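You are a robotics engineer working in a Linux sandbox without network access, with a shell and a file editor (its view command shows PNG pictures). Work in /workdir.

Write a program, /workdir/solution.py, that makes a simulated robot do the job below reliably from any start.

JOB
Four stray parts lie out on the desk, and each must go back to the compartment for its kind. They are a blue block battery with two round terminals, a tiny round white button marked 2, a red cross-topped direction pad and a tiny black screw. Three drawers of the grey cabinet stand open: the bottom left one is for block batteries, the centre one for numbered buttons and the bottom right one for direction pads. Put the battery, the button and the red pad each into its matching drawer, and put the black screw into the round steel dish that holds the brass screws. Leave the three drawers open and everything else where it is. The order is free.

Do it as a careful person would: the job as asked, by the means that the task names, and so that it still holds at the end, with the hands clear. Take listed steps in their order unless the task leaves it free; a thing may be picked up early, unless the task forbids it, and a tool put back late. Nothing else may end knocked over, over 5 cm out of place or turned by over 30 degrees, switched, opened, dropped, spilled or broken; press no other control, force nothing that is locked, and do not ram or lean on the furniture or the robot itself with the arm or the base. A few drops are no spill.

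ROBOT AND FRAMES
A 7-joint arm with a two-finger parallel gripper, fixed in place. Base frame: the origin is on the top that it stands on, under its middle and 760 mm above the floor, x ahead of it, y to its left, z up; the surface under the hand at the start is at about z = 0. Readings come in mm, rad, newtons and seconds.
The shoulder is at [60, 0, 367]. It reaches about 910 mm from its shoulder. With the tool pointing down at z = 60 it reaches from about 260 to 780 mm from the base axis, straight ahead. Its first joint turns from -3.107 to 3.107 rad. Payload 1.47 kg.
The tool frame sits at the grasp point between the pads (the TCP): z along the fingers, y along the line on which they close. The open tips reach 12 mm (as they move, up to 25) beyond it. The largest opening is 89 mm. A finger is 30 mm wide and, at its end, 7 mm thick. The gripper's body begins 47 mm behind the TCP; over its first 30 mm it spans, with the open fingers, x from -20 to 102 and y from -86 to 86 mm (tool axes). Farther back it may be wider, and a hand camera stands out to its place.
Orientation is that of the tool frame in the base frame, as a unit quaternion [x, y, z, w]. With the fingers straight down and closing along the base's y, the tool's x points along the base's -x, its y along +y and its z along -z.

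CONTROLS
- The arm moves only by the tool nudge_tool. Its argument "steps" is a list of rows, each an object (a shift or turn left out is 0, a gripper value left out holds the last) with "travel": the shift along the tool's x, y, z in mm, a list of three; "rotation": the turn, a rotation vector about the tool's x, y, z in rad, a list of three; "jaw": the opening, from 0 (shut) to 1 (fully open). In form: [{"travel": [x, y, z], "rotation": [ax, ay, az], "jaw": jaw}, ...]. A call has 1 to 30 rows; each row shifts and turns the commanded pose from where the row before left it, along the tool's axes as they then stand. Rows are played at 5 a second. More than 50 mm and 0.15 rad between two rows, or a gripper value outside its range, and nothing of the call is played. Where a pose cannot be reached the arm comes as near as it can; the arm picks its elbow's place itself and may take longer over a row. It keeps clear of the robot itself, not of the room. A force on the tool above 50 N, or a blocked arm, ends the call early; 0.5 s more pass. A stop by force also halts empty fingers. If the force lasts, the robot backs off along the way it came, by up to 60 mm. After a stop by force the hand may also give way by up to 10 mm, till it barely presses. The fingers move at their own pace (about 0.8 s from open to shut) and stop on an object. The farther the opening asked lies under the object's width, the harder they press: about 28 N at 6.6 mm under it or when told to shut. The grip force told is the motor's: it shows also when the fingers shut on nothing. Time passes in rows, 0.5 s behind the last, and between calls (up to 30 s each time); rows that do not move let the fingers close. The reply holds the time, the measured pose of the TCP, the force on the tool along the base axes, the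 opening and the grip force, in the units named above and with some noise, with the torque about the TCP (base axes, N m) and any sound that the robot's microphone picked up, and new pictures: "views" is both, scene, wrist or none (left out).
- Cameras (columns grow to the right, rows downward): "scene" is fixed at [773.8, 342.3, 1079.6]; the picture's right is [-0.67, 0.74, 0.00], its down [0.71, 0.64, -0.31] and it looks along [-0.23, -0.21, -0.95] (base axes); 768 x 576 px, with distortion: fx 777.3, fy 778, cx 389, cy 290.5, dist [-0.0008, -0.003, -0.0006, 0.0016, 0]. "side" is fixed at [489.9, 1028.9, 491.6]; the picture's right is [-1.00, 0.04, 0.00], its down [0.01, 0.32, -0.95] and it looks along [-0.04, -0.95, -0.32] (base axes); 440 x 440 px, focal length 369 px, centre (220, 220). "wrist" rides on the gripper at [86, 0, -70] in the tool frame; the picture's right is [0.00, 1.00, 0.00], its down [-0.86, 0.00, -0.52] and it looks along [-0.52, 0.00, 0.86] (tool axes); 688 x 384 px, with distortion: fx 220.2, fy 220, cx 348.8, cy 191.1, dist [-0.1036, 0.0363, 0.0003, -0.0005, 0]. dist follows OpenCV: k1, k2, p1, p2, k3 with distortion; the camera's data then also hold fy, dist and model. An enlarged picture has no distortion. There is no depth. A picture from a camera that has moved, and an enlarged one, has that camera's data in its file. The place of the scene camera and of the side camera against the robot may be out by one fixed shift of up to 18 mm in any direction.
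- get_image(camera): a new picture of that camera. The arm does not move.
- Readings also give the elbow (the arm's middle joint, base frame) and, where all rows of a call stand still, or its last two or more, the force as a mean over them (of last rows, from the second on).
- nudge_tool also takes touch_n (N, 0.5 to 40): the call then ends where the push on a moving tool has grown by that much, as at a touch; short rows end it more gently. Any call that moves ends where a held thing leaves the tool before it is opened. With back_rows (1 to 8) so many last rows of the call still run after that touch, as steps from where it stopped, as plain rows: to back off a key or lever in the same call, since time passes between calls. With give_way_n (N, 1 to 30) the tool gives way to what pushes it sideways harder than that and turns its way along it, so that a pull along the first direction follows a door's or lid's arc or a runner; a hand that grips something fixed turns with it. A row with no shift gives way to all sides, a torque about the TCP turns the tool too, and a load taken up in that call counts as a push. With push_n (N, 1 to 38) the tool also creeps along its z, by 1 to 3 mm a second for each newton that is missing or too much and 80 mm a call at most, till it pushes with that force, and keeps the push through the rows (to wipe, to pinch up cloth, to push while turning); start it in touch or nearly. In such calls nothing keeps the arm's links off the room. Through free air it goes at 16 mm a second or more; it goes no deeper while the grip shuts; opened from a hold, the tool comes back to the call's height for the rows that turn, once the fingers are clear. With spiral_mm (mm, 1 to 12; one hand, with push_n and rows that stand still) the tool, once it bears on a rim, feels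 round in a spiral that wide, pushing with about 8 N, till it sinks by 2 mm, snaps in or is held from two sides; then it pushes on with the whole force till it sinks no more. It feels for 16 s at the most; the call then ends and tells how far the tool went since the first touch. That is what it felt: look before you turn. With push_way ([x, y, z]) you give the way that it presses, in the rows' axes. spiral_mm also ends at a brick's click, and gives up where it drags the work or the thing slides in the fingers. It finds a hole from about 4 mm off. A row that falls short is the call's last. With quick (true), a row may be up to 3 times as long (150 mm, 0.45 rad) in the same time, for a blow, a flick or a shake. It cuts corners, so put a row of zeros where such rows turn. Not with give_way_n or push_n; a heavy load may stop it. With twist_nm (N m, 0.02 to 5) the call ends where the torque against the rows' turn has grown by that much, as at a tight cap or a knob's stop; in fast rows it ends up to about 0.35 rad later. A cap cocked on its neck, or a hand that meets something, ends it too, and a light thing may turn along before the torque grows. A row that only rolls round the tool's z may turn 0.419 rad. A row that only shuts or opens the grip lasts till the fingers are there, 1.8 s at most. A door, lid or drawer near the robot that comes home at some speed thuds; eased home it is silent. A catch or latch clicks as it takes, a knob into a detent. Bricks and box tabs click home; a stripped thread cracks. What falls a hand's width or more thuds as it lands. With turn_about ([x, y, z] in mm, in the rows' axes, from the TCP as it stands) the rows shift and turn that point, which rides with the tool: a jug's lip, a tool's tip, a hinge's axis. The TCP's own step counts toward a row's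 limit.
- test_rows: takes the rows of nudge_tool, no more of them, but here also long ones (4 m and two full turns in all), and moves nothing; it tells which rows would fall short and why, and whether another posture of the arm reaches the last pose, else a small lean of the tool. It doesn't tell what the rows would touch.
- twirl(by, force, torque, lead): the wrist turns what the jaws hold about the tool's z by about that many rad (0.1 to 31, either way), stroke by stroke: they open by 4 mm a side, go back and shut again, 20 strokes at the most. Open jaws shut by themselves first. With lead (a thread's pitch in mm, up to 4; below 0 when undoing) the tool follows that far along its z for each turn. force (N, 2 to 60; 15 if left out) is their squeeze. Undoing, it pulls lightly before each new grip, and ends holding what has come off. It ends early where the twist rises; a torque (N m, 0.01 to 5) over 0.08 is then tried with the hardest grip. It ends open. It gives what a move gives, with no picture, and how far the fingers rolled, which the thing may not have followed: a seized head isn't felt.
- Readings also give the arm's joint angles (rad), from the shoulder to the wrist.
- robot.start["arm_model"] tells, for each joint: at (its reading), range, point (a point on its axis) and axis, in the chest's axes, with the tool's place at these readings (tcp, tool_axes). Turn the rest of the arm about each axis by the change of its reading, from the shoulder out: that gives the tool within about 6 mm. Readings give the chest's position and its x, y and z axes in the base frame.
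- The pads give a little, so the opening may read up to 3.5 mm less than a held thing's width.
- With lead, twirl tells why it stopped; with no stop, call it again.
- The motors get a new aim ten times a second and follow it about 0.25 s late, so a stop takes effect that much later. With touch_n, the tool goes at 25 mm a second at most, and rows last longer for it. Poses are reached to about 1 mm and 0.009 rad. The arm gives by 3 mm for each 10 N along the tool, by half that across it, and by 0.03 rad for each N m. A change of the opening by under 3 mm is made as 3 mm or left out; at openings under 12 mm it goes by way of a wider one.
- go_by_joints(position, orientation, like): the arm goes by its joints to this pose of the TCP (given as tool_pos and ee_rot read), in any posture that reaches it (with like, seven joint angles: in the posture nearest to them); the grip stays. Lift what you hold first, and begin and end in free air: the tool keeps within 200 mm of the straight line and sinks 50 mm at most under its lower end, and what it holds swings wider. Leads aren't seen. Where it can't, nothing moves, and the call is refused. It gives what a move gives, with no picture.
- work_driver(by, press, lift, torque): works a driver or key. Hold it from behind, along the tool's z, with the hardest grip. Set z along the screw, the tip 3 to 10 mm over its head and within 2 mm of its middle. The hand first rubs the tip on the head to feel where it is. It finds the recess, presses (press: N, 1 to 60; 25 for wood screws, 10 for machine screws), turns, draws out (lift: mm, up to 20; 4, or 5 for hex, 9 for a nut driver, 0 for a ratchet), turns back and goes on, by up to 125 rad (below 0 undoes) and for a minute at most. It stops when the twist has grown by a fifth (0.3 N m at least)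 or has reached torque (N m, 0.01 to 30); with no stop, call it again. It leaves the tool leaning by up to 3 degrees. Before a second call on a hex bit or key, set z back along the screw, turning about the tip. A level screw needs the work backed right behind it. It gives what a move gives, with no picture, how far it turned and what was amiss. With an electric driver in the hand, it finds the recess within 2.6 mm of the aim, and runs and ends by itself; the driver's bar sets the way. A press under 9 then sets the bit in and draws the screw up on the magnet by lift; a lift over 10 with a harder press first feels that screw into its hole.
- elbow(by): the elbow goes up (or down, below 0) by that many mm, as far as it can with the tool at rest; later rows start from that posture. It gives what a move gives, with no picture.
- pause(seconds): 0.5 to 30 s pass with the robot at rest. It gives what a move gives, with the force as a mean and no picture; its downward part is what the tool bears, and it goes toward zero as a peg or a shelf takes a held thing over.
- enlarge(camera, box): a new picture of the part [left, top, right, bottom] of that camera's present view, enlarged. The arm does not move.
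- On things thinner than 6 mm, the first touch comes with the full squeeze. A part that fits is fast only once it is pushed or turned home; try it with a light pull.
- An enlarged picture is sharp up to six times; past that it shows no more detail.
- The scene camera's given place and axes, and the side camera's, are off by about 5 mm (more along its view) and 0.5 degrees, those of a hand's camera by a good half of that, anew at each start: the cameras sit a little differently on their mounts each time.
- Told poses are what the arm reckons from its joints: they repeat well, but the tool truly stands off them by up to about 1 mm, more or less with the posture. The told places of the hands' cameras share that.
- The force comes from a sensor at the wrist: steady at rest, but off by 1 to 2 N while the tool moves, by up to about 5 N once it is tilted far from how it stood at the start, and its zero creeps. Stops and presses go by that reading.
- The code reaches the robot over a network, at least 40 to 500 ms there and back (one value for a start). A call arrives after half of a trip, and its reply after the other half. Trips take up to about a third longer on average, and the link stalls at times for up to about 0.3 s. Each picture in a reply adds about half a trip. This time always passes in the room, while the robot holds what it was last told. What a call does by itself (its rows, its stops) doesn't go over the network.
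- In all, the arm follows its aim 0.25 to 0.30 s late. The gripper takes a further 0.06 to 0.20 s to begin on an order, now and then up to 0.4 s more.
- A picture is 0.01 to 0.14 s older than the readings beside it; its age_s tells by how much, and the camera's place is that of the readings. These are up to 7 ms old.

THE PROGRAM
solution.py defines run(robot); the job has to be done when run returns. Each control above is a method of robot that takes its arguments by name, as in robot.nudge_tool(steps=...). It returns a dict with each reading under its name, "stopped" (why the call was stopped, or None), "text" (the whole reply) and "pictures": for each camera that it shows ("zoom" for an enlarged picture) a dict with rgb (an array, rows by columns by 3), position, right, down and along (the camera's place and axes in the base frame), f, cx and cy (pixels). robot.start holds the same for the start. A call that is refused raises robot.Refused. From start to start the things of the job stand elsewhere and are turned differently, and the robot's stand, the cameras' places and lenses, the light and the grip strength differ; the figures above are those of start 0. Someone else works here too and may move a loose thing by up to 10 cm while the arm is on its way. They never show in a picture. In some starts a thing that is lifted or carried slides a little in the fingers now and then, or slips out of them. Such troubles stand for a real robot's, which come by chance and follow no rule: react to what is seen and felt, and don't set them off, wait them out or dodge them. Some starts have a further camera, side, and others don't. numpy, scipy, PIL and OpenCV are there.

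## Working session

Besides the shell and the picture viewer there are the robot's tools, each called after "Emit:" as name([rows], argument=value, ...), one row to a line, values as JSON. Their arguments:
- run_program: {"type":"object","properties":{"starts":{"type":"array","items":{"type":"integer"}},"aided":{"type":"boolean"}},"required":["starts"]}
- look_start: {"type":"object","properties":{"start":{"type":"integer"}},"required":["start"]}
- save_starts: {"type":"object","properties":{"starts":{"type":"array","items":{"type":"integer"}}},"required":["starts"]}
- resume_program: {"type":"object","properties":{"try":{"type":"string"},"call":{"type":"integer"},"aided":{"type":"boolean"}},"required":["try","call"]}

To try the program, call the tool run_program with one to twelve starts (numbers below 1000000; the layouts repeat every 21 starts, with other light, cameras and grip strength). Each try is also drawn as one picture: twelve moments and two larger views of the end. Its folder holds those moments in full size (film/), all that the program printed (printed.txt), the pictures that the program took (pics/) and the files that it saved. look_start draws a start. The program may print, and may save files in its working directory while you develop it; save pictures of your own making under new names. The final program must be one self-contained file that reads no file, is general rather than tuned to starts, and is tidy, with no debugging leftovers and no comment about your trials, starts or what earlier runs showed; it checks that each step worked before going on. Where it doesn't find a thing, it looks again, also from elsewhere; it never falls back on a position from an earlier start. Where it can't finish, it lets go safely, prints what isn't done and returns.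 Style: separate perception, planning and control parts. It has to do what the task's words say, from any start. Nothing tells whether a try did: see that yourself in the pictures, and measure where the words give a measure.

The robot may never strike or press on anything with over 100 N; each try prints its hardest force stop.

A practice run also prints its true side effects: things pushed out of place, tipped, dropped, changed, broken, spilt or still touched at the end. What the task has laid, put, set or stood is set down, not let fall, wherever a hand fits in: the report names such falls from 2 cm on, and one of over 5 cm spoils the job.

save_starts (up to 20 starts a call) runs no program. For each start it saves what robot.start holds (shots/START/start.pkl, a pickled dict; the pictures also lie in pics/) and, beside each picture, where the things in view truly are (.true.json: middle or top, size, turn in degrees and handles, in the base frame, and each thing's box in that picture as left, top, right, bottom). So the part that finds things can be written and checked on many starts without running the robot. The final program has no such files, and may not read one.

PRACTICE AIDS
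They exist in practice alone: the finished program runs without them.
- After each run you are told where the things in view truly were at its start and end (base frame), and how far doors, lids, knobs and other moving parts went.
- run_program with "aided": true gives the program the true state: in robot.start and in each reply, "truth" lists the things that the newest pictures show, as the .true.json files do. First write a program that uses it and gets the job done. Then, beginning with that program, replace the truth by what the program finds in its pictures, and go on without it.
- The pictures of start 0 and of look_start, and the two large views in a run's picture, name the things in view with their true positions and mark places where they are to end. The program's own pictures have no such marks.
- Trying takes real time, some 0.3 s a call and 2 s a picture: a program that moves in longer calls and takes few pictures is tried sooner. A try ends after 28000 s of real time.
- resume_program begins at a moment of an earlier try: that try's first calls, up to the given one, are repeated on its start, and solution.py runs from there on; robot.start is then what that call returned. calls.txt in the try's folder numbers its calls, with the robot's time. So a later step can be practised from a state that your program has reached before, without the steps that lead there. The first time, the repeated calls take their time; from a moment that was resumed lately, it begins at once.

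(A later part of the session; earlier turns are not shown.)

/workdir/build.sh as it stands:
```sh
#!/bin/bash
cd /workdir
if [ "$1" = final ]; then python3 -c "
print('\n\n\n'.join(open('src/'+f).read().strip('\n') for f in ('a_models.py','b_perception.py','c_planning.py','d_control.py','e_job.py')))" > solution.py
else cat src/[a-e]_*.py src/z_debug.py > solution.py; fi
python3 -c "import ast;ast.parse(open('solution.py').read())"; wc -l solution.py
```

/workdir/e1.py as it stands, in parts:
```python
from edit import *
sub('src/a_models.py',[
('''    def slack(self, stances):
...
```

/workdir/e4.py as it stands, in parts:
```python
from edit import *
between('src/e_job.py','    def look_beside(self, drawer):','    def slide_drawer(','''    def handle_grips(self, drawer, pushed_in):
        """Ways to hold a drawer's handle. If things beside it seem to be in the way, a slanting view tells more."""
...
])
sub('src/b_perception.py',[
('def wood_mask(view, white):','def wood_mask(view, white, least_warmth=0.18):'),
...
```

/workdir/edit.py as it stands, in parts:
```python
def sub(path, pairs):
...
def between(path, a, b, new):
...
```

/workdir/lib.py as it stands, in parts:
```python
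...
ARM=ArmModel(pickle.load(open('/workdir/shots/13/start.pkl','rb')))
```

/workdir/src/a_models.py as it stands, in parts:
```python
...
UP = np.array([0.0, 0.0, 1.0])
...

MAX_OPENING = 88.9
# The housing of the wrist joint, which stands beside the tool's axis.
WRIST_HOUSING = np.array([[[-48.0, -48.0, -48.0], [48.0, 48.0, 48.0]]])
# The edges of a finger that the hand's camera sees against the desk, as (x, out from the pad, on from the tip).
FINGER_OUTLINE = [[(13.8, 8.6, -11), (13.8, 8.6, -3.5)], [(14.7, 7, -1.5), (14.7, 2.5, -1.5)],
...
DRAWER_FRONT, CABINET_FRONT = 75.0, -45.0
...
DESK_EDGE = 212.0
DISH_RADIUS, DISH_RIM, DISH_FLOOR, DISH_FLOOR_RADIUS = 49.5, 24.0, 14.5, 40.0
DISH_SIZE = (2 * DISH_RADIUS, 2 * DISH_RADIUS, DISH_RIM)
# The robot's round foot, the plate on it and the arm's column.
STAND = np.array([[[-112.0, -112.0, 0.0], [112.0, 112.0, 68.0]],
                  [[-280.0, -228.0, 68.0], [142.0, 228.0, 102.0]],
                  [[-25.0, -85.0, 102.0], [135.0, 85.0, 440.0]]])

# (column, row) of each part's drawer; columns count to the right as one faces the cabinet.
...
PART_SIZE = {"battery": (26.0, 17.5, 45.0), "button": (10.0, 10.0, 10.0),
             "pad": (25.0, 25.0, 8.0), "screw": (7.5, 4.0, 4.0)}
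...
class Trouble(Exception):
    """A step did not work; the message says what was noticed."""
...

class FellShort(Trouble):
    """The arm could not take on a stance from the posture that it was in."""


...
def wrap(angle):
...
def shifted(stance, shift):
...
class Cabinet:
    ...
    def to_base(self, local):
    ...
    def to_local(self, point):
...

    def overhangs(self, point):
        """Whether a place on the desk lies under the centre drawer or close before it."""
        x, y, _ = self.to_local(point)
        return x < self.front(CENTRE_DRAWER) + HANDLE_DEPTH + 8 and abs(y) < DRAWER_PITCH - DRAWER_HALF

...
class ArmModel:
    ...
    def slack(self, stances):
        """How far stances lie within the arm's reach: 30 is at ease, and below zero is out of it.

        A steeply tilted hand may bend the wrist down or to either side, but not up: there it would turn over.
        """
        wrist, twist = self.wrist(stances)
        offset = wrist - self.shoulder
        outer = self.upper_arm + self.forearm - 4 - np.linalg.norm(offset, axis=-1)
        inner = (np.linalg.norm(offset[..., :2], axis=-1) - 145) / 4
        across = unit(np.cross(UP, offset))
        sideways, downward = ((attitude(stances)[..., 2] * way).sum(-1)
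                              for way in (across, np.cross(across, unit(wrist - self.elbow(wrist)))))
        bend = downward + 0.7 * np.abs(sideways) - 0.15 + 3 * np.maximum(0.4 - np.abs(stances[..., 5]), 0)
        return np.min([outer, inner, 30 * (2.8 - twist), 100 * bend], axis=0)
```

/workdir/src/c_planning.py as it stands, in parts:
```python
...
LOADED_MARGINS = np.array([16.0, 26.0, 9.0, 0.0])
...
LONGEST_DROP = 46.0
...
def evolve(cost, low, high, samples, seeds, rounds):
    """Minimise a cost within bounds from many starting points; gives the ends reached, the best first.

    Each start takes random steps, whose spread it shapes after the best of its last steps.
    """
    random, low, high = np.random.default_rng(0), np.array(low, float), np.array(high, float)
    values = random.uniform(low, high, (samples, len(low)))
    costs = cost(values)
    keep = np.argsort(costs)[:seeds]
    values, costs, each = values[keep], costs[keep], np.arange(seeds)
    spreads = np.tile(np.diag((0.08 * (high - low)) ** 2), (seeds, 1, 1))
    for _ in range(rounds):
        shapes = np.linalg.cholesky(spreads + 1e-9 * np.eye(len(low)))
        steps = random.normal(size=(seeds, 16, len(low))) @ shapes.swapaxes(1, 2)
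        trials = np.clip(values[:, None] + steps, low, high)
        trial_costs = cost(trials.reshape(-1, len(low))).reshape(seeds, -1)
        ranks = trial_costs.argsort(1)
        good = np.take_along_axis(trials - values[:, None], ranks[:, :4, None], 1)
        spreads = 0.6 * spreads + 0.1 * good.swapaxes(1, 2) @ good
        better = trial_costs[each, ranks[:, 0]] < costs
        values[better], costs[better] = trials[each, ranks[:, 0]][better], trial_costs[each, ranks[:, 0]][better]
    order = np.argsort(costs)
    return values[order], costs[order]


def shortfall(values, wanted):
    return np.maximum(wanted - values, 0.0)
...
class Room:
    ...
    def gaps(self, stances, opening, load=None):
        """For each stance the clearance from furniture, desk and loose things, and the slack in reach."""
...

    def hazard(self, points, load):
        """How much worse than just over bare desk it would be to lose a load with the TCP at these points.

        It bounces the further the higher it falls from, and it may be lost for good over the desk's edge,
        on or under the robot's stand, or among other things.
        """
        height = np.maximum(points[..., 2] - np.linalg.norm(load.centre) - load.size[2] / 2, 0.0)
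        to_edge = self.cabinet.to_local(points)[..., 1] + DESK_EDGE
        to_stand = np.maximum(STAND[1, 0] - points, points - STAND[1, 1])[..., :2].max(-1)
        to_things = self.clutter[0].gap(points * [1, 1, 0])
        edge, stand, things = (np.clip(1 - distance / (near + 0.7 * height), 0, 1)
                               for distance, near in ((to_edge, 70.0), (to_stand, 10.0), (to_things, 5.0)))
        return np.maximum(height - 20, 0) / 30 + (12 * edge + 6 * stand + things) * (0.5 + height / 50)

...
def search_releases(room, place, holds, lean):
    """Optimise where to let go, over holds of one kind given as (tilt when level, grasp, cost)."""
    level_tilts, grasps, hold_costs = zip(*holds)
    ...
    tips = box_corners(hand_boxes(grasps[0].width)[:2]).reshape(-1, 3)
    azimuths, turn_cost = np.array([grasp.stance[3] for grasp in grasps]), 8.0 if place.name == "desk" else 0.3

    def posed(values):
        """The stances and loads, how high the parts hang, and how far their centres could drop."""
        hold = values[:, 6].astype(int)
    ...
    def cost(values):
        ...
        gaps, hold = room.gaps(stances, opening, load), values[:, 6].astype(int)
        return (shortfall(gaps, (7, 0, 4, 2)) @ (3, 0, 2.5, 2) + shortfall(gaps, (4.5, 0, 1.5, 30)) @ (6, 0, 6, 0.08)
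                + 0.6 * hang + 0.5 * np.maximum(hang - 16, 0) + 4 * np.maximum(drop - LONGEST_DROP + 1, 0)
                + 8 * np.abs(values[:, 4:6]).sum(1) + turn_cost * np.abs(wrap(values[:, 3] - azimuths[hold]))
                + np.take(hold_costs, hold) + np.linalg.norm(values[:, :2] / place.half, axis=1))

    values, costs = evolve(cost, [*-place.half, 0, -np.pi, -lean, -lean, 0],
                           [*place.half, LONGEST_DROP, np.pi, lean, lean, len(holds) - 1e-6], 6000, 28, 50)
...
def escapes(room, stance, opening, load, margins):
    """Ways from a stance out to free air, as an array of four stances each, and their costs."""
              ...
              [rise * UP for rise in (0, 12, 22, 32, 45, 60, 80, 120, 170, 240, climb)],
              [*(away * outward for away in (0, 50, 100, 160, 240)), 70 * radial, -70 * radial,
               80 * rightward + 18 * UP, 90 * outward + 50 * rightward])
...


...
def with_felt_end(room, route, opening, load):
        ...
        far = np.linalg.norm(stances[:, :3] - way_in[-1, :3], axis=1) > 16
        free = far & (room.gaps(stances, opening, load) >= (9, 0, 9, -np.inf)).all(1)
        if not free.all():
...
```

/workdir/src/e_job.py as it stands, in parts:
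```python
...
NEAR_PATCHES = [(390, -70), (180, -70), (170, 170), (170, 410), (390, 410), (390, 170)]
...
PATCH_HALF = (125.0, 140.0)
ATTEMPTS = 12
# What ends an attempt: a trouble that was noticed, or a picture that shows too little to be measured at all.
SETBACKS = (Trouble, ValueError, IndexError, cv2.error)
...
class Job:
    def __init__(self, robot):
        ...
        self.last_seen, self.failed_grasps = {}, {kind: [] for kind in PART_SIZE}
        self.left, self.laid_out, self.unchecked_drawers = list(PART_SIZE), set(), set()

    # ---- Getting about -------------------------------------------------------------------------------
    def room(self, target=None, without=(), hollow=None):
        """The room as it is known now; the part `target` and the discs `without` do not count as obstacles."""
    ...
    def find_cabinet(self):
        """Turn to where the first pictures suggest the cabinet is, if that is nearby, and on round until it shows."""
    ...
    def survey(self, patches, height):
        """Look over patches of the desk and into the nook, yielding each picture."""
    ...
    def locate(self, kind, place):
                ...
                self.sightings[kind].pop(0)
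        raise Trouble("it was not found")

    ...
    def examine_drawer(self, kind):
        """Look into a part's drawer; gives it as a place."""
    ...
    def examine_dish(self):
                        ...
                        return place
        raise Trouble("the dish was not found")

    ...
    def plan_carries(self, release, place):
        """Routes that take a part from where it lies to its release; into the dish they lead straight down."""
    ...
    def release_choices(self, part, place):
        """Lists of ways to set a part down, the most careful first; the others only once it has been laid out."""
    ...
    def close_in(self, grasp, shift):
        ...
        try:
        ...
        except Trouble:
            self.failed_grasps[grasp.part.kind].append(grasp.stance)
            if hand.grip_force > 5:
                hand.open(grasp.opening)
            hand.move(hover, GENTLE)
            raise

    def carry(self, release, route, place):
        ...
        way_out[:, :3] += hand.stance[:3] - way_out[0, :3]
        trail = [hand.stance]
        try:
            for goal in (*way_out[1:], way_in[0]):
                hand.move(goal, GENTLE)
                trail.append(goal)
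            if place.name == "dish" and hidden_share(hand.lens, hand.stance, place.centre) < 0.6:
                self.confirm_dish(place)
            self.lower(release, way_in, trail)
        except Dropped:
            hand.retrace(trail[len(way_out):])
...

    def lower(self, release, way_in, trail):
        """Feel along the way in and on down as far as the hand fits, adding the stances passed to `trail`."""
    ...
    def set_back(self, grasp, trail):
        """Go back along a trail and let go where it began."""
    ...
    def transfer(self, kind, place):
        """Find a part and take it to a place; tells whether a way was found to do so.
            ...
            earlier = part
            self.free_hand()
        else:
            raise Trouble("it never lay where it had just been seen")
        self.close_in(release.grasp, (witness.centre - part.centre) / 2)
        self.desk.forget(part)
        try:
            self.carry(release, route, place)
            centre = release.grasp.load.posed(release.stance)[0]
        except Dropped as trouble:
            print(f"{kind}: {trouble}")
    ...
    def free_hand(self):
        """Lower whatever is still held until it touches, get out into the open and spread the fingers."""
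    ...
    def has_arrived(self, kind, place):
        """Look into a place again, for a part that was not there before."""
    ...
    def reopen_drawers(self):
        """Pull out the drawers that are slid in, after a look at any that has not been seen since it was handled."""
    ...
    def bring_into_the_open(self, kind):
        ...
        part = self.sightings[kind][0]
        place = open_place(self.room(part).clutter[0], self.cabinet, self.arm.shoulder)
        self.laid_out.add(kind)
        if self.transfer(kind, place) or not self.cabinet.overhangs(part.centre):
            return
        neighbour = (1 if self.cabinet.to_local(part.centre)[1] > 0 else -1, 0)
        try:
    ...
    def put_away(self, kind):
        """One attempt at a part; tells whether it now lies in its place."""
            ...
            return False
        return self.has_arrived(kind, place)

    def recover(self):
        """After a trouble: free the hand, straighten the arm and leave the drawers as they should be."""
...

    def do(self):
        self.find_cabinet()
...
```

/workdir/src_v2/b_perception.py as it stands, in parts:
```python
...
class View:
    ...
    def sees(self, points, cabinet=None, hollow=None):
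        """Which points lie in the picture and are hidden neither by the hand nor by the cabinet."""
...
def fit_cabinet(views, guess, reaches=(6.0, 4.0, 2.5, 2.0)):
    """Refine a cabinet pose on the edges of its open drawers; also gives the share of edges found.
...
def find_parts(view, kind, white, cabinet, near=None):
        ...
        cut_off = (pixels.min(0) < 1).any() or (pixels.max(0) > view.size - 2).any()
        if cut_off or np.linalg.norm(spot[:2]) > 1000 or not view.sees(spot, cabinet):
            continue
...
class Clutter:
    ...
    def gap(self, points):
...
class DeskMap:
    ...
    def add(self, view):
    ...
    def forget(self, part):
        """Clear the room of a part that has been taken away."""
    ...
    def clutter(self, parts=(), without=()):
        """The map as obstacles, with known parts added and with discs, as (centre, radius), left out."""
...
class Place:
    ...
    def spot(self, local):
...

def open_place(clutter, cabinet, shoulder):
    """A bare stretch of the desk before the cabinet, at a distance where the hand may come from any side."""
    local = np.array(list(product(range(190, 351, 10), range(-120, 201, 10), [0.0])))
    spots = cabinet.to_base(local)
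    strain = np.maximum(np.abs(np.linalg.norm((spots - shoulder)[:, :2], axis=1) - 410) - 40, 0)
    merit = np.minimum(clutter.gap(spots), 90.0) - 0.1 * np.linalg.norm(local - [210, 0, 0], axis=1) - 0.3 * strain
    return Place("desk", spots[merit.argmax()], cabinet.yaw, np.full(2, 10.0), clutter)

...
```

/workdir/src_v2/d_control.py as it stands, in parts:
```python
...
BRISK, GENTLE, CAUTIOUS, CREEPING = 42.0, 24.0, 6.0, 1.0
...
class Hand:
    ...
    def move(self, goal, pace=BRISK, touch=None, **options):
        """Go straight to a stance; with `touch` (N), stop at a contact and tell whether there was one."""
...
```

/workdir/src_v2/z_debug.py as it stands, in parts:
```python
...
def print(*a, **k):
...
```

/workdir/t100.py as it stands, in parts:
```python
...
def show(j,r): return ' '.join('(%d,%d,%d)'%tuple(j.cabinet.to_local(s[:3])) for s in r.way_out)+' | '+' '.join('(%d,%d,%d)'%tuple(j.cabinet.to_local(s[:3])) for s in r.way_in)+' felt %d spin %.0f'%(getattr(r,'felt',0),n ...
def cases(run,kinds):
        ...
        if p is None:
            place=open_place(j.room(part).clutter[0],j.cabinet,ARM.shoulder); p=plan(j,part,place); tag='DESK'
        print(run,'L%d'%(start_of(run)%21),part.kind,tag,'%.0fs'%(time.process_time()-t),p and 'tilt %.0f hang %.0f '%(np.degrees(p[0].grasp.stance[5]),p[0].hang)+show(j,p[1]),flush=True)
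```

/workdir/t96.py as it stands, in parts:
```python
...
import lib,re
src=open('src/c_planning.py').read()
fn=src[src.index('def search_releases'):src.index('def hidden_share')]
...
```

View /workdir/v/m.png

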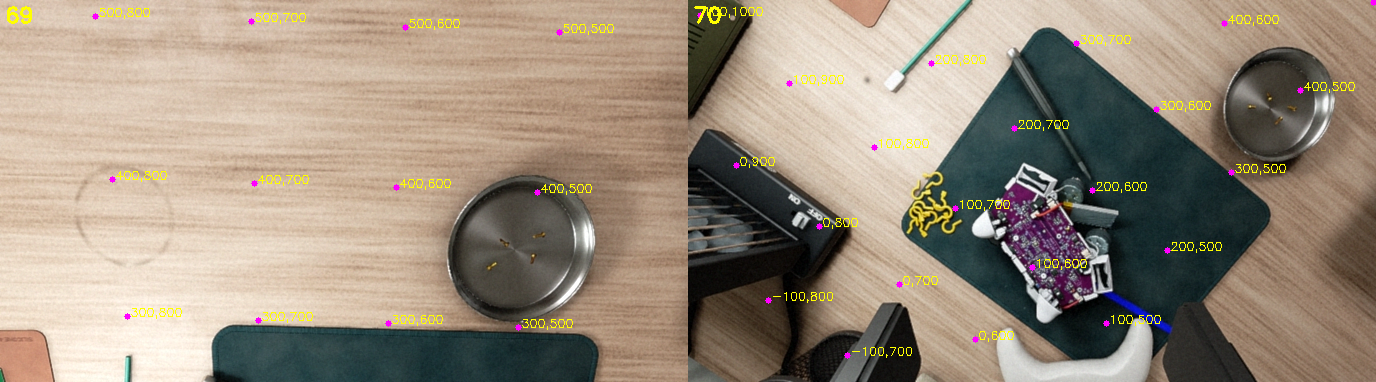

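```bash
cd /workdir && cat > e5.py <<'E'
from edit import *
sub('src/a_models.py', [
("""# The robot's round foot, the plate on it and the arm's column.
STAND = np.array([[[-112.0, -112.0, 0.0], [112.0, 112.0, 68.0]],
                  [[-280.0, -228.0, 68.0], [142.0, 228.0, 102.0]],
                  [[-25.0, -85.0, 102.0], [135.0, 85.0, 440.0]]])
""", """# The robot's round foot, the plate on it, the arm's column and a camera's post.
STAND = np.array([[[-112.0, -112.0, 0.0], [112.0, 112.0, 68.0]],
                  [[-145.0, -135.0, 68.0], [142.0, 222.0, 102.0]],
                  [[-25.0, -85.0, 102.0], [135.0, 85.0, 440.0]],
                  [[-150.0, 125.0, 102.0], [-60.0, 215.0, 1000.0]]])
"""),
("""class FellShort(Trouble):""", """class NotFound(Trouble):
    \"\"\"A search of the whole desk has not shown a thing.\"\"\"


class FellShort(Trouble):"""),
("""    def overhangs(self, point):""", """    def borders(self, point):
        \"\"\"Whether a place lies on the open stretch of desk before the cabinet; further off stands tall equipment.\"\"\"
        x, y, _ = self.to_local(point)
        return x > CABINET_FRONT - 15 and -DESK_EDGE - 25 < y < 640 + x / 2

    def overhangs(self, point):"""),
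])
sub('src/b_perception.py', [
("""        if cut_off or np.linalg.norm(spot[:2]) > 1000 or not view.sees(spot, cabinet):""",
 """        if cut_off or np.linalg.norm(spot[:2]) > 1000 or not cabinet.borders(spot) or not view.sees(spot, cabinet):"""),
("""def open_place(clutter, cabinet, shoulder):
    \"\"\"A bare stretch of the desk before the cabinet, at a distance where the hand may come from any side.\"\"\"
    local = np.array(list(product(range(190, 351, 10), range(-120, 201, 10), [0.0])))
    spots = cabinet.to_base(local)
    strain = np.maximum(np.abs(np.linalg.norm((spots - shoulder)[:, :2], axis=1) - 410) - 40, 0)
    merit = np.minimum(clutter.gap(spots), 90.0) - 0.1 * np.linalg.norm(local - [210, 0, 0], axis=1) - 0.3 * strain
""", """def open_place(clutter, cabinet, shoulder=None):
    \"\"\"A bare stretch of desk close before the cabinet; given the shoulder, one that the hand reaches from any side.\"\"\"
    local = np.array(list(product(range(190, 351, 10), range(-120, 201, 10), [0.0])))
    spots = cabinet.to_base(local)
    merit = np.minimum(clutter.gap(spots), 90.0) - 0.1 * np.linalg.norm(local - [210, 0, 0], axis=1)
    if shoulder is not None:
        merit -= 0.3 * np.maximum(np.abs(np.linalg.norm((spots - shoulder)[:, :2], axis=1) - 410) - 40, 0)
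"""),
])
sub('src/c_planning.py', [
("""        return (shortfall(gaps, (7, 0, 4, 2)) @ (3, 0, 2.5, 2) + shortfall(gaps, (4.5, 0, 1.5, 30)) @ (6, 0, 6, 0.08)
                + 0.6 * hang + 0.5 * np.maximum(hang - 16, 0) + 4 * np.maximum(drop - LONGEST_DROP + 1, 0)
                + 8 * np.abs(values[:, 4:6]).sum(1) + turn_cost * np.abs(wrap(values[:, 3] - azimuths[hold]))
                + np.take(hold_costs, hold) + np.linalg.norm(values[:, :2] / place.half, axis=1))
""", """        return (shortfall(gaps, (7, 0, 4, 2)) @ (3, 0, 2.5, 2) + shortfall(gaps, (4.5, 0, 1.5, 30)) @ (6, 0, 6, 0.08)
                + shortfall(gaps, (12, 0, 0, 0)) @ (0.3, 0, 0, 0)
                + 0.6 * hang + 0.5 * np.maximum(hang - 16, 0) + 4 * np.maximum(drop - LONGEST_DROP + 1, 0)
                + 8 * np.abs(values[:, 4:6]).sum(1) + turn_cost * np.abs(wrap(values[:, 3] - azimuths[hold]))
                + np.take(hold_costs, hold) + np.linalg.norm(values[:, :2] / place.half - liked, axis=1))
"""),
("""8.0 if place.name == "desk" else 0.3

""", """8.0 if place.name == "desk" else 0.3
    liked = (0.5, 0.0) if place.name == "drawer" else (0.0, 0.0)

"""),
(""">= (9, 0, 9, -np.inf)).all(1)""", """>= (7, 0, 9, -np.inf)).all(1)"""),
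("""for away in (0, 50, 100, 160, 240))""", """for away in (0, 50, 100, 125, 160, 240))"""),
])
sub('src/e_job.py', [
("ATTEMPTS = 12\n", "# How often the robot goes through the parts that are left, and how often in a row it tries one.\nROUNDS, ATTEMPTS = 3, 6\n"),
("""        self.left, self.laid_out, self.unchecked_drawers = list(PART_SIZE), set(), set()
""", """        self.left, self.laid_out = list(PART_SIZE), set()
        self.unchecked_places, self.unchecked_drawers = {}, set()
"""),
("""raise Trouble("it was not found")""", """raise NotFound("it was not found")"""),
("""raise Trouble("the dish was not found")""", """raise NotFound("the dish was not found")"""),
("""        trail = [hand.stance]
        try:
            for goal in (*way_out[1:], way_in[0]):
                hand.move(goal, GENTLE)
                trail.append(goal)
""", """        trail, free = [hand.stance], len(way_in) - route.felt
        try:
            for goal in (*way_out[1:], *way_in[:free]):
                hand.move(goal, GENTLE)
                trail.append(goal)
"""),
("""            self.lower(release, way_in, trail)
""", """            self.lower(release, way_in[free - 1:], trail)
"""),
("""            self.failed_grasps[grasp.part.kind].append(grasp.stance)
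            self.set_back(grasp, trail)
""", """            self.failed_grasps[grasp.part.kind].append(grasp.stance)
            self.unchecked_places.pop(grasp.part.kind, None)
            self.set_back(grasp, trail)
"""),
("""        self.desk.forget(part)
        try:
""", """        self.desk.forget(part)
        if place.snapshots:
            self.unchecked_places[kind] = place
        try:
"""),
("""        place = open_place(self.room(part).clutter[0], self.cabinet, self.arm.shoulder)
        self.laid_out.add(kind)
        if self.transfer(kind, place) or not self.cabinet.overhangs(part.centre):
            return
""", """        in_nook = self.cabinet.overhangs(part.centre)
        place = open_place(self.room(part).clutter[0], self.cabinet, None if in_nook else self.arm.shoulder)
        if not in_nook:
            self.laid_out.add(kind)
        if self.transfer(kind, place) or not in_nook:
            return
"""),
("""        self.free_hand()
        place = self.examine_drawer(kind) if""", """        self.free_hand()
        if kind in self.unchecked_places and self.has_arrived(kind, self.unchecked_places.pop(kind)):
            return True
        place = self.examine_drawer(kind) if"""),
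("""        return self.has_arrived(kind, place)

""", """        arrived = self.has_arrived(kind, place)
        del self.unchecked_places[kind]
        return arrived

"""),
])
between('src/e_job.py', "    def do(self):", "        self.free_hand()\n        self.reopen_drawers()\n\n\ndef run", '''    def work_on(self, kind):
        """Try a part until it lies in its place, cannot be found or has had its attempts."""
        for _ in range(ATTEMPTS):
            try:
                if self.put_away(kind):
                    self.left.remove(kind)
                    print(f"{kind}: put away")
                    return
            except SETBACKS as trouble:
                print(f"{kind}: {trouble}")
                self.recover()
                if isinstance(trouble, NotFound):
                    return

    def do(self):
        self.find_cabinet()
        self.cabinet_views = list(self.survey(NEAR_PATCHES + ["nook"], 380.0)) or self.cabinet_views
        self.cabinet, _ = fit_cabinet(self.cabinet_views, self.cabinet)
        for _ in range(ROUNDS):
            for kind in list(self.left):
                self.work_on(kind)
''')
E
python3 e5.py && ./build.sh && time python3 t100.py battery,button,pad,screw 42.117 42.121 42.125 42.118
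```

```text
2341 solution.py
42.117 L12 battery  11s tilt -10 hang -4 (331,-164,61) (325,-166,95) (325,-86,113) (127,-108,90) | (127,-108,154) (27,-108,154) (25,-111,133) (20,-120,73) felt 1 spin 122
42.117 L12 button  4s tilt -10 hang 11 (234,170,29) (227,158,84) (140,2,97) | (140,2,199) (40,2,199) (30,2,150) (26,2,132) felt 1 spin 124
42.117 L12 pad  7s tilt 0 hang 9 (181,118,25) (188,130,80) | (124,116,109) (93,116,109) (24,116,109) (24,116,87) (16,109,53) felt 3 spin -174
42.117 L12 screw  9s tilt 0 hang 5 (130,319,24) (137,307,79) (137,307,124) (137,387,142) (226,523,138) (411,535,133) (411,535,101) | (411,535,66) (411,535,46) felt 1 spin -0
42.121 L16 battery  10s tilt 15 hang 0 (215,-168,54) (215,-168,66) (215,-88,84) (132,-53,83) | (132,-53,147) (113,-64,147) (42,-103,147) (28,-103,74) felt 2 spin -114
42.121 L16 button  4s tilt -20 hang 11 (269,180,31) (260,173,64) (260,173,76) (155,5,60) | (155,5,201) (30,5,201) (20,5,152) (16,5,134) felt 1 spin 106
42.121 L16 pad  8s tilt -5 hang 10 (217,167,27) (214,166,62) (139,109,81) | (139,109,122) (39,109,122) (29,109,74) (25,109,58) felt 1 spin -165
42.121 L16 screw DESK 94s tilt 0 hang -3 (129,319,24) (122,307,79) (122,307,101) | (240,37,56) (200,-19,56) (200,-19,41) (200,-19,24) felt 1 spin 0
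42.125 L20 battery  10s tilt 20 hang 16 (335,53,62) (335,53,94) | (98,-105,156) (48,-105,156) (43,-105,135) (34,-105,99) felt 1 spin 42
42.125 L20 button  7s tilt 0 hang 9 (272,234,27) (272,234,59) (322,234,59) (153,-13,69) | (153,-13,197) (53,-13,197) (46,0,128) felt 1 spin 110
42.125 L20 pad  7s tilt 0 hang 9 (212,179,25) (212,179,60) (149,130,58) | (149,130,122) (24,130,122) (19,121,73) (17,118,56) felt 1 spin 163
42.125 L20 screw  9s tilt 0 hang 3 (132,318,24) (132,318,56) (232,318,56) (357,294,66) | (362,364,66) (362,364,46) felt 1 spin 46
42.118 L13 battery DESK 8s tilt 80 hang -3 (59,17,45) (138,11,59) (138,11,81) (222,9,91) | (335,74,102) (321,74,47) felt 1 spin 147
42.118 L13 button  8s tilt 0 hang 11 (232,66,27) (232,66,82) (138,-11,107) | (138,-11,197) (38,-11,197) (33,-3,148) (31,0,130) felt 1 spin 92
42.118 L13 pad  8s tilt 0 hang 10 (197,197,25) (197,197,60) (247,197,60) (182,128,59) | (182,128,123) (22,128,123) (17,119,78) (15,115,61) felt 1 spin 218
42.118 L13 screw  10s tilt 0 hang 4 (128,318,24) (135,306,79) (185,306,79) | (301,276,66) (301,276,46) felt 1 spin -0
real	4m4.361s
user	3m48.184s
sys	0m17.216s
```

```bash
cd /workdir && sed -i 's/j.cabinet,ARM.shoulder); p=plan/j.cabinet,None if j.cabinet.overhangs(part.centre) else ARM.shoulder); p=plan/' t100.py && cat > t103.py <<'E'
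from t100 import *
for j,part,place in cases(sys.argv[1],['screw']):
    print(place.centre, part.centre)
    for releases in j.release_choices(part,place):
        for r in releases[:8]:
            print(r.stance[:3],np.degrees(r.stance[3:]).round(),'cost %.1f'%r.cost,'grasp',np.degrees(r.grasp.stance[3:]).round())
            grasp=r.grasp
            room = j.room(grasp.part, [(place.centre, DISH_RADIUS + 12)], place.drawer)
            room = replace(room, clutter=(*room.clutter, place.contents))
            goal = shifted(r.stance, 20 * UP)
            print('   gaps',room.gaps(goal[None],grasp.release_opening,grasp.load))
            o,c=escapes(room,grasp.stance,grasp.release_opening,grasp.load,LOADED_MARGINS)
            i,ci=escapes(room,goal,grasp.release_opening,grasp.load,LOADED_MARGINS)
            print('   outs',len(o),'ins',len(i), o[:,-1,2].max() if len(o) else 0, i[:,-1,2].max() if len(i) else 0)
            t=time.process_time(); cs=j.plan_carries(r,place); print('   ',len(cs),'%.1fs'%(time.process_time()-t), [show(j,c) for c in cs[:1]])
E
python3 t103.py 42.121
```

```text
[ 116.5 -233.5   14.5] [344.4 -35.4   2. ]
[ 116.35 -233.56   46.51] [20.  0.  0.] cost 10.1 grasp [45.  0.  0.]
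   gaps [[13.26 41.5  13.5   4.89]]
   outs 50 ins 50 199.65272678794344 201.51258468396932
    0 4.3s []
[ 117.64 -238.73   46.5 ] [44.  0.  0.] cost 10.1 grasp [45.  0.  0.]
   gaps [[12.07 41.5  13.5   6.18]]
   outs 50 ins 50 199.65272678794344 201.50490542073845
    0 4.3s []
[ 116.74 -233.62   46.64] [67.  0.  0.] cost 10.1 grasp [45.  0.  0.]
   gaps [[12.53 41.59 13.59  5.05]]
   outs 50 ins 50 199.65272678794344 306.6441156913001
    0 4.3s []
[ 116.19 -234.86   46.52] [-20.  -0.  -0.] cost 10.3 grasp [45.  0.  0.]
   gaps [[14.5  41.5  13.5   5.13]]
   outs 50 ins 50 199.65272678794344 201.5245032782766
    0 4.4s []
[ 118.32 -236.66   46.55] [148.  -0.   0.] cost 10.6 grasp [45.  0.  0.]
   gaps [[12.09 41.52 13.52  5.76]]
   outs 50 ins 50 199.65272678794344 201.54537142382878
    0 4.5s []
[ 120.15 -233.92   46.51] [-66.  -0.   0.] cost 10.7 grasp [45.  0.  0.]
   gaps [[12.15 41.5  13.5   5.14]]
   outs 50 ins 50 199.65272678794344 201.50517546069597
    0 4.4s []
[ 116.45 -233.52   46.62] [179.  -0.   0.] cost 10.7 grasp [45.  0.  0.]
   gaps [[25.95 41.51 13.51  4.94]]
   outs 50 ins 50 199.65272678794344 176.61674654127887
    0 4.6s []
[ 128.25 -235.64   46.52] [-1.  0.  0.] cost 10.7 grasp [45.  0.  0.]
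   gaps [[28.96 41.51 13.51  6.15]]
   outs 50 ins 50 199.65272678794344 176.52130855704164
    0 4.7s []
```

```bash
cd /workdir && cat > e6.py <<'E'
from edit import *
sub('src/c_planning.py', [
("""    order = np.argsort(costs)
    order = order[(np.abs(middle[order, 5]) < 1.0) | (np.abs(last - first)[order, 3] < 1.2)][:12000]
    order = order[room.arm.slack(middle[order]) > 0] if len(order) else order
    for batch in np.split(order, [10, 60, *range(200, 5000, 200)])[:-1]:
""", """    hopeful = ((np.abs(middle[:, 5]) < 1.0) | (np.abs(last - first)[:, 3] < 1.2))
    hopeful &= room.may_pass(first, middle) & room.may_pass(middle, last)
    order = np.flatnonzero(hopeful)[np.argsort(costs[hopeful])]
    order = np.r_[order[:3000], order[3000::10]]
    for batch in np.split(order, [10, 60, *range(200, 5000, 200)])[:-1]:
"""),
("""    def hazard(self, points, load):""", """    def may_pass(self, starts, ends):
        \"\"\"A quick test that sorts out the legs on which the fingers would meet loose things or the arm's column.\"\"\"
        stances = np.linspace(starts, ends, 7)
        lean = np.cos(stances[..., 5:])
        clear = self.clutter[0].gap(stances[..., :3] - 12 * lean * UP) > 9
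        radius = np.linalg.norm(stances[..., :2] - self.arm.shoulder[:2], axis=-1)
        return (clear & ((radius > INNER_REACH + self.arm.wrist_aside) | (lean[..., 0] < 0.98))).all(0)

    def hazard(self, points, load):"""),
])
sub('src/a_models.py', [
("(np.linalg.norm(offset[..., :2], axis=-1) - 145) / 4", "(np.linalg.norm(offset[..., :2], axis=-1) - INNER_REACH) / 4"),
("MAX_OPENING = 88.9\n", "MAX_OPENING = 88.9\n# How near the wrist joint can come to the arm's upright axis.\nINNER_REACH = 145.0\n"),
])
E
python3 e6.py; python3 -c "
from lib import *
print(ARM.wrist_aside, ARM.wrist_back)"; python3 t103.py 42.121
```

```text
75.95817982679938 246.86362
[ 116.5 -233.5   14.5] [344.4 -35.4   2. ]
[ 116.35 -233.56   46.51] [20.  0.  0.] cost 10.1 grasp [45.  0.  0.]
   gaps [[13.26 41.5  13.5   4.89]]
   outs 50 ins 50 199.65272678794344 201.51258468396932
    2 2.4s ['(129,319,24) (129,319,104) (129,319,159) (180,472,140) (350,529,121) | (357,517,66) (357,517,46) felt 1 spin -25']
[ 117.64 -238.73   46.5 ] [44.  0.  0.] cost 10.1 grasp [45.  0.  0.]
   gaps [[12.07 41.5  13.5   6.18]]
   outs 50 ins 50 199.65272678794344 201.50490542073845
    2 2.5s ['(129,319,24) (122,331,79) (122,331,134) (172,331,134) (200,492,144) (349,534,153) (349,534,121) | (356,522,66) (356,522,46) felt 1 spin -1']
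[ 116.74 -233.62   46.64] [67.  0.  0.] cost 10.1 grasp [45.  0.  0.]
   gaps [[12.53 41.59 13.59  5.05]]
   outs 50 ins 50 199.65272678794344 306.6441156913001
    2 2.6s ['(129,319,24) (122,331,79) (122,331,134) (350,609,139) (350,529,121) | (357,517,66) (357,517,46) felt 1 spin 22']
[ 116.19 -234.86   46.52] [-20.  -0.  -0.] cost 10.3 grasp [45.  0.  0.]
   gaps [[14.5  41.5  13.5   5.13]]
   outs 50 ins 50 199.65272678794344 201.5245032782766
    2 2.8s ['(129,319,24) (129,319,104) (129,319,159) (180,473,140) (350,530,121) | (357,518,66) (357,518,46) felt 1 spin -65']
[ 118.32 -236.66   46.55] [148.  -0.   0.] cost 10.6 grasp [45.  0.  0.]
   gaps [[12.09 41.52 13.52  5.76]]
   outs 50 ins 50 199.65272678794344 201.54537142382878
    2 3.9s ['(129,319,24) (122,331,79) (122,331,159) (178,479,140) (348,532,121) | (355,520,66) (355,520,46) felt 1 spin -257']
[ 120.15 -233.92   46.51] [-66.  -0.   0.] cost 10.7 grasp [45.  0.  0.]
   gaps [[12.15 41.5  13.5   5.14]]
   outs 50 ins 50 199.65272678794344 201.50517546069597
    2 4.0s ['(129,319,24) (129,319,104) (129,319,126) (171,477,140) (346,529,153) (346,529,121) | (353,517,66) (353,517,46) felt 1 spin -111']
[ 116.45 -233.52   46.62] [179.  -0.   0.] cost 10.7 grasp [45.  0.  0.]
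   gaps [[25.95 41.51 13.51  4.94]]
   outs 50 ins 50 199.65272678794344 176.61674654127887
    2 4.0s ['(129,319,24) (122,331,79) (122,331,159) (165,476,146) (343,517,133) (343,517,121) | (357,517,66) (357,517,46) felt 1 spin -226']
[ 128.25 -235.64   46.52] [-1.  0.  0.] cost 10.7 grasp [45.  0.  0.]
   gaps [[28.96 41.51 13.51  6.15]]
   outs 50 ins 50 199.65272678794344 176.52130855704164
    2 3.4s ['(129,319,24) (129,319,104) (129,319,159) (179,464,143) (345,519,126) | (345,519,66) (345,519,46) felt 1 spin -46']
```

```bash
cd /workdir && ./build.sh
```

```text
2352 solution.py
```

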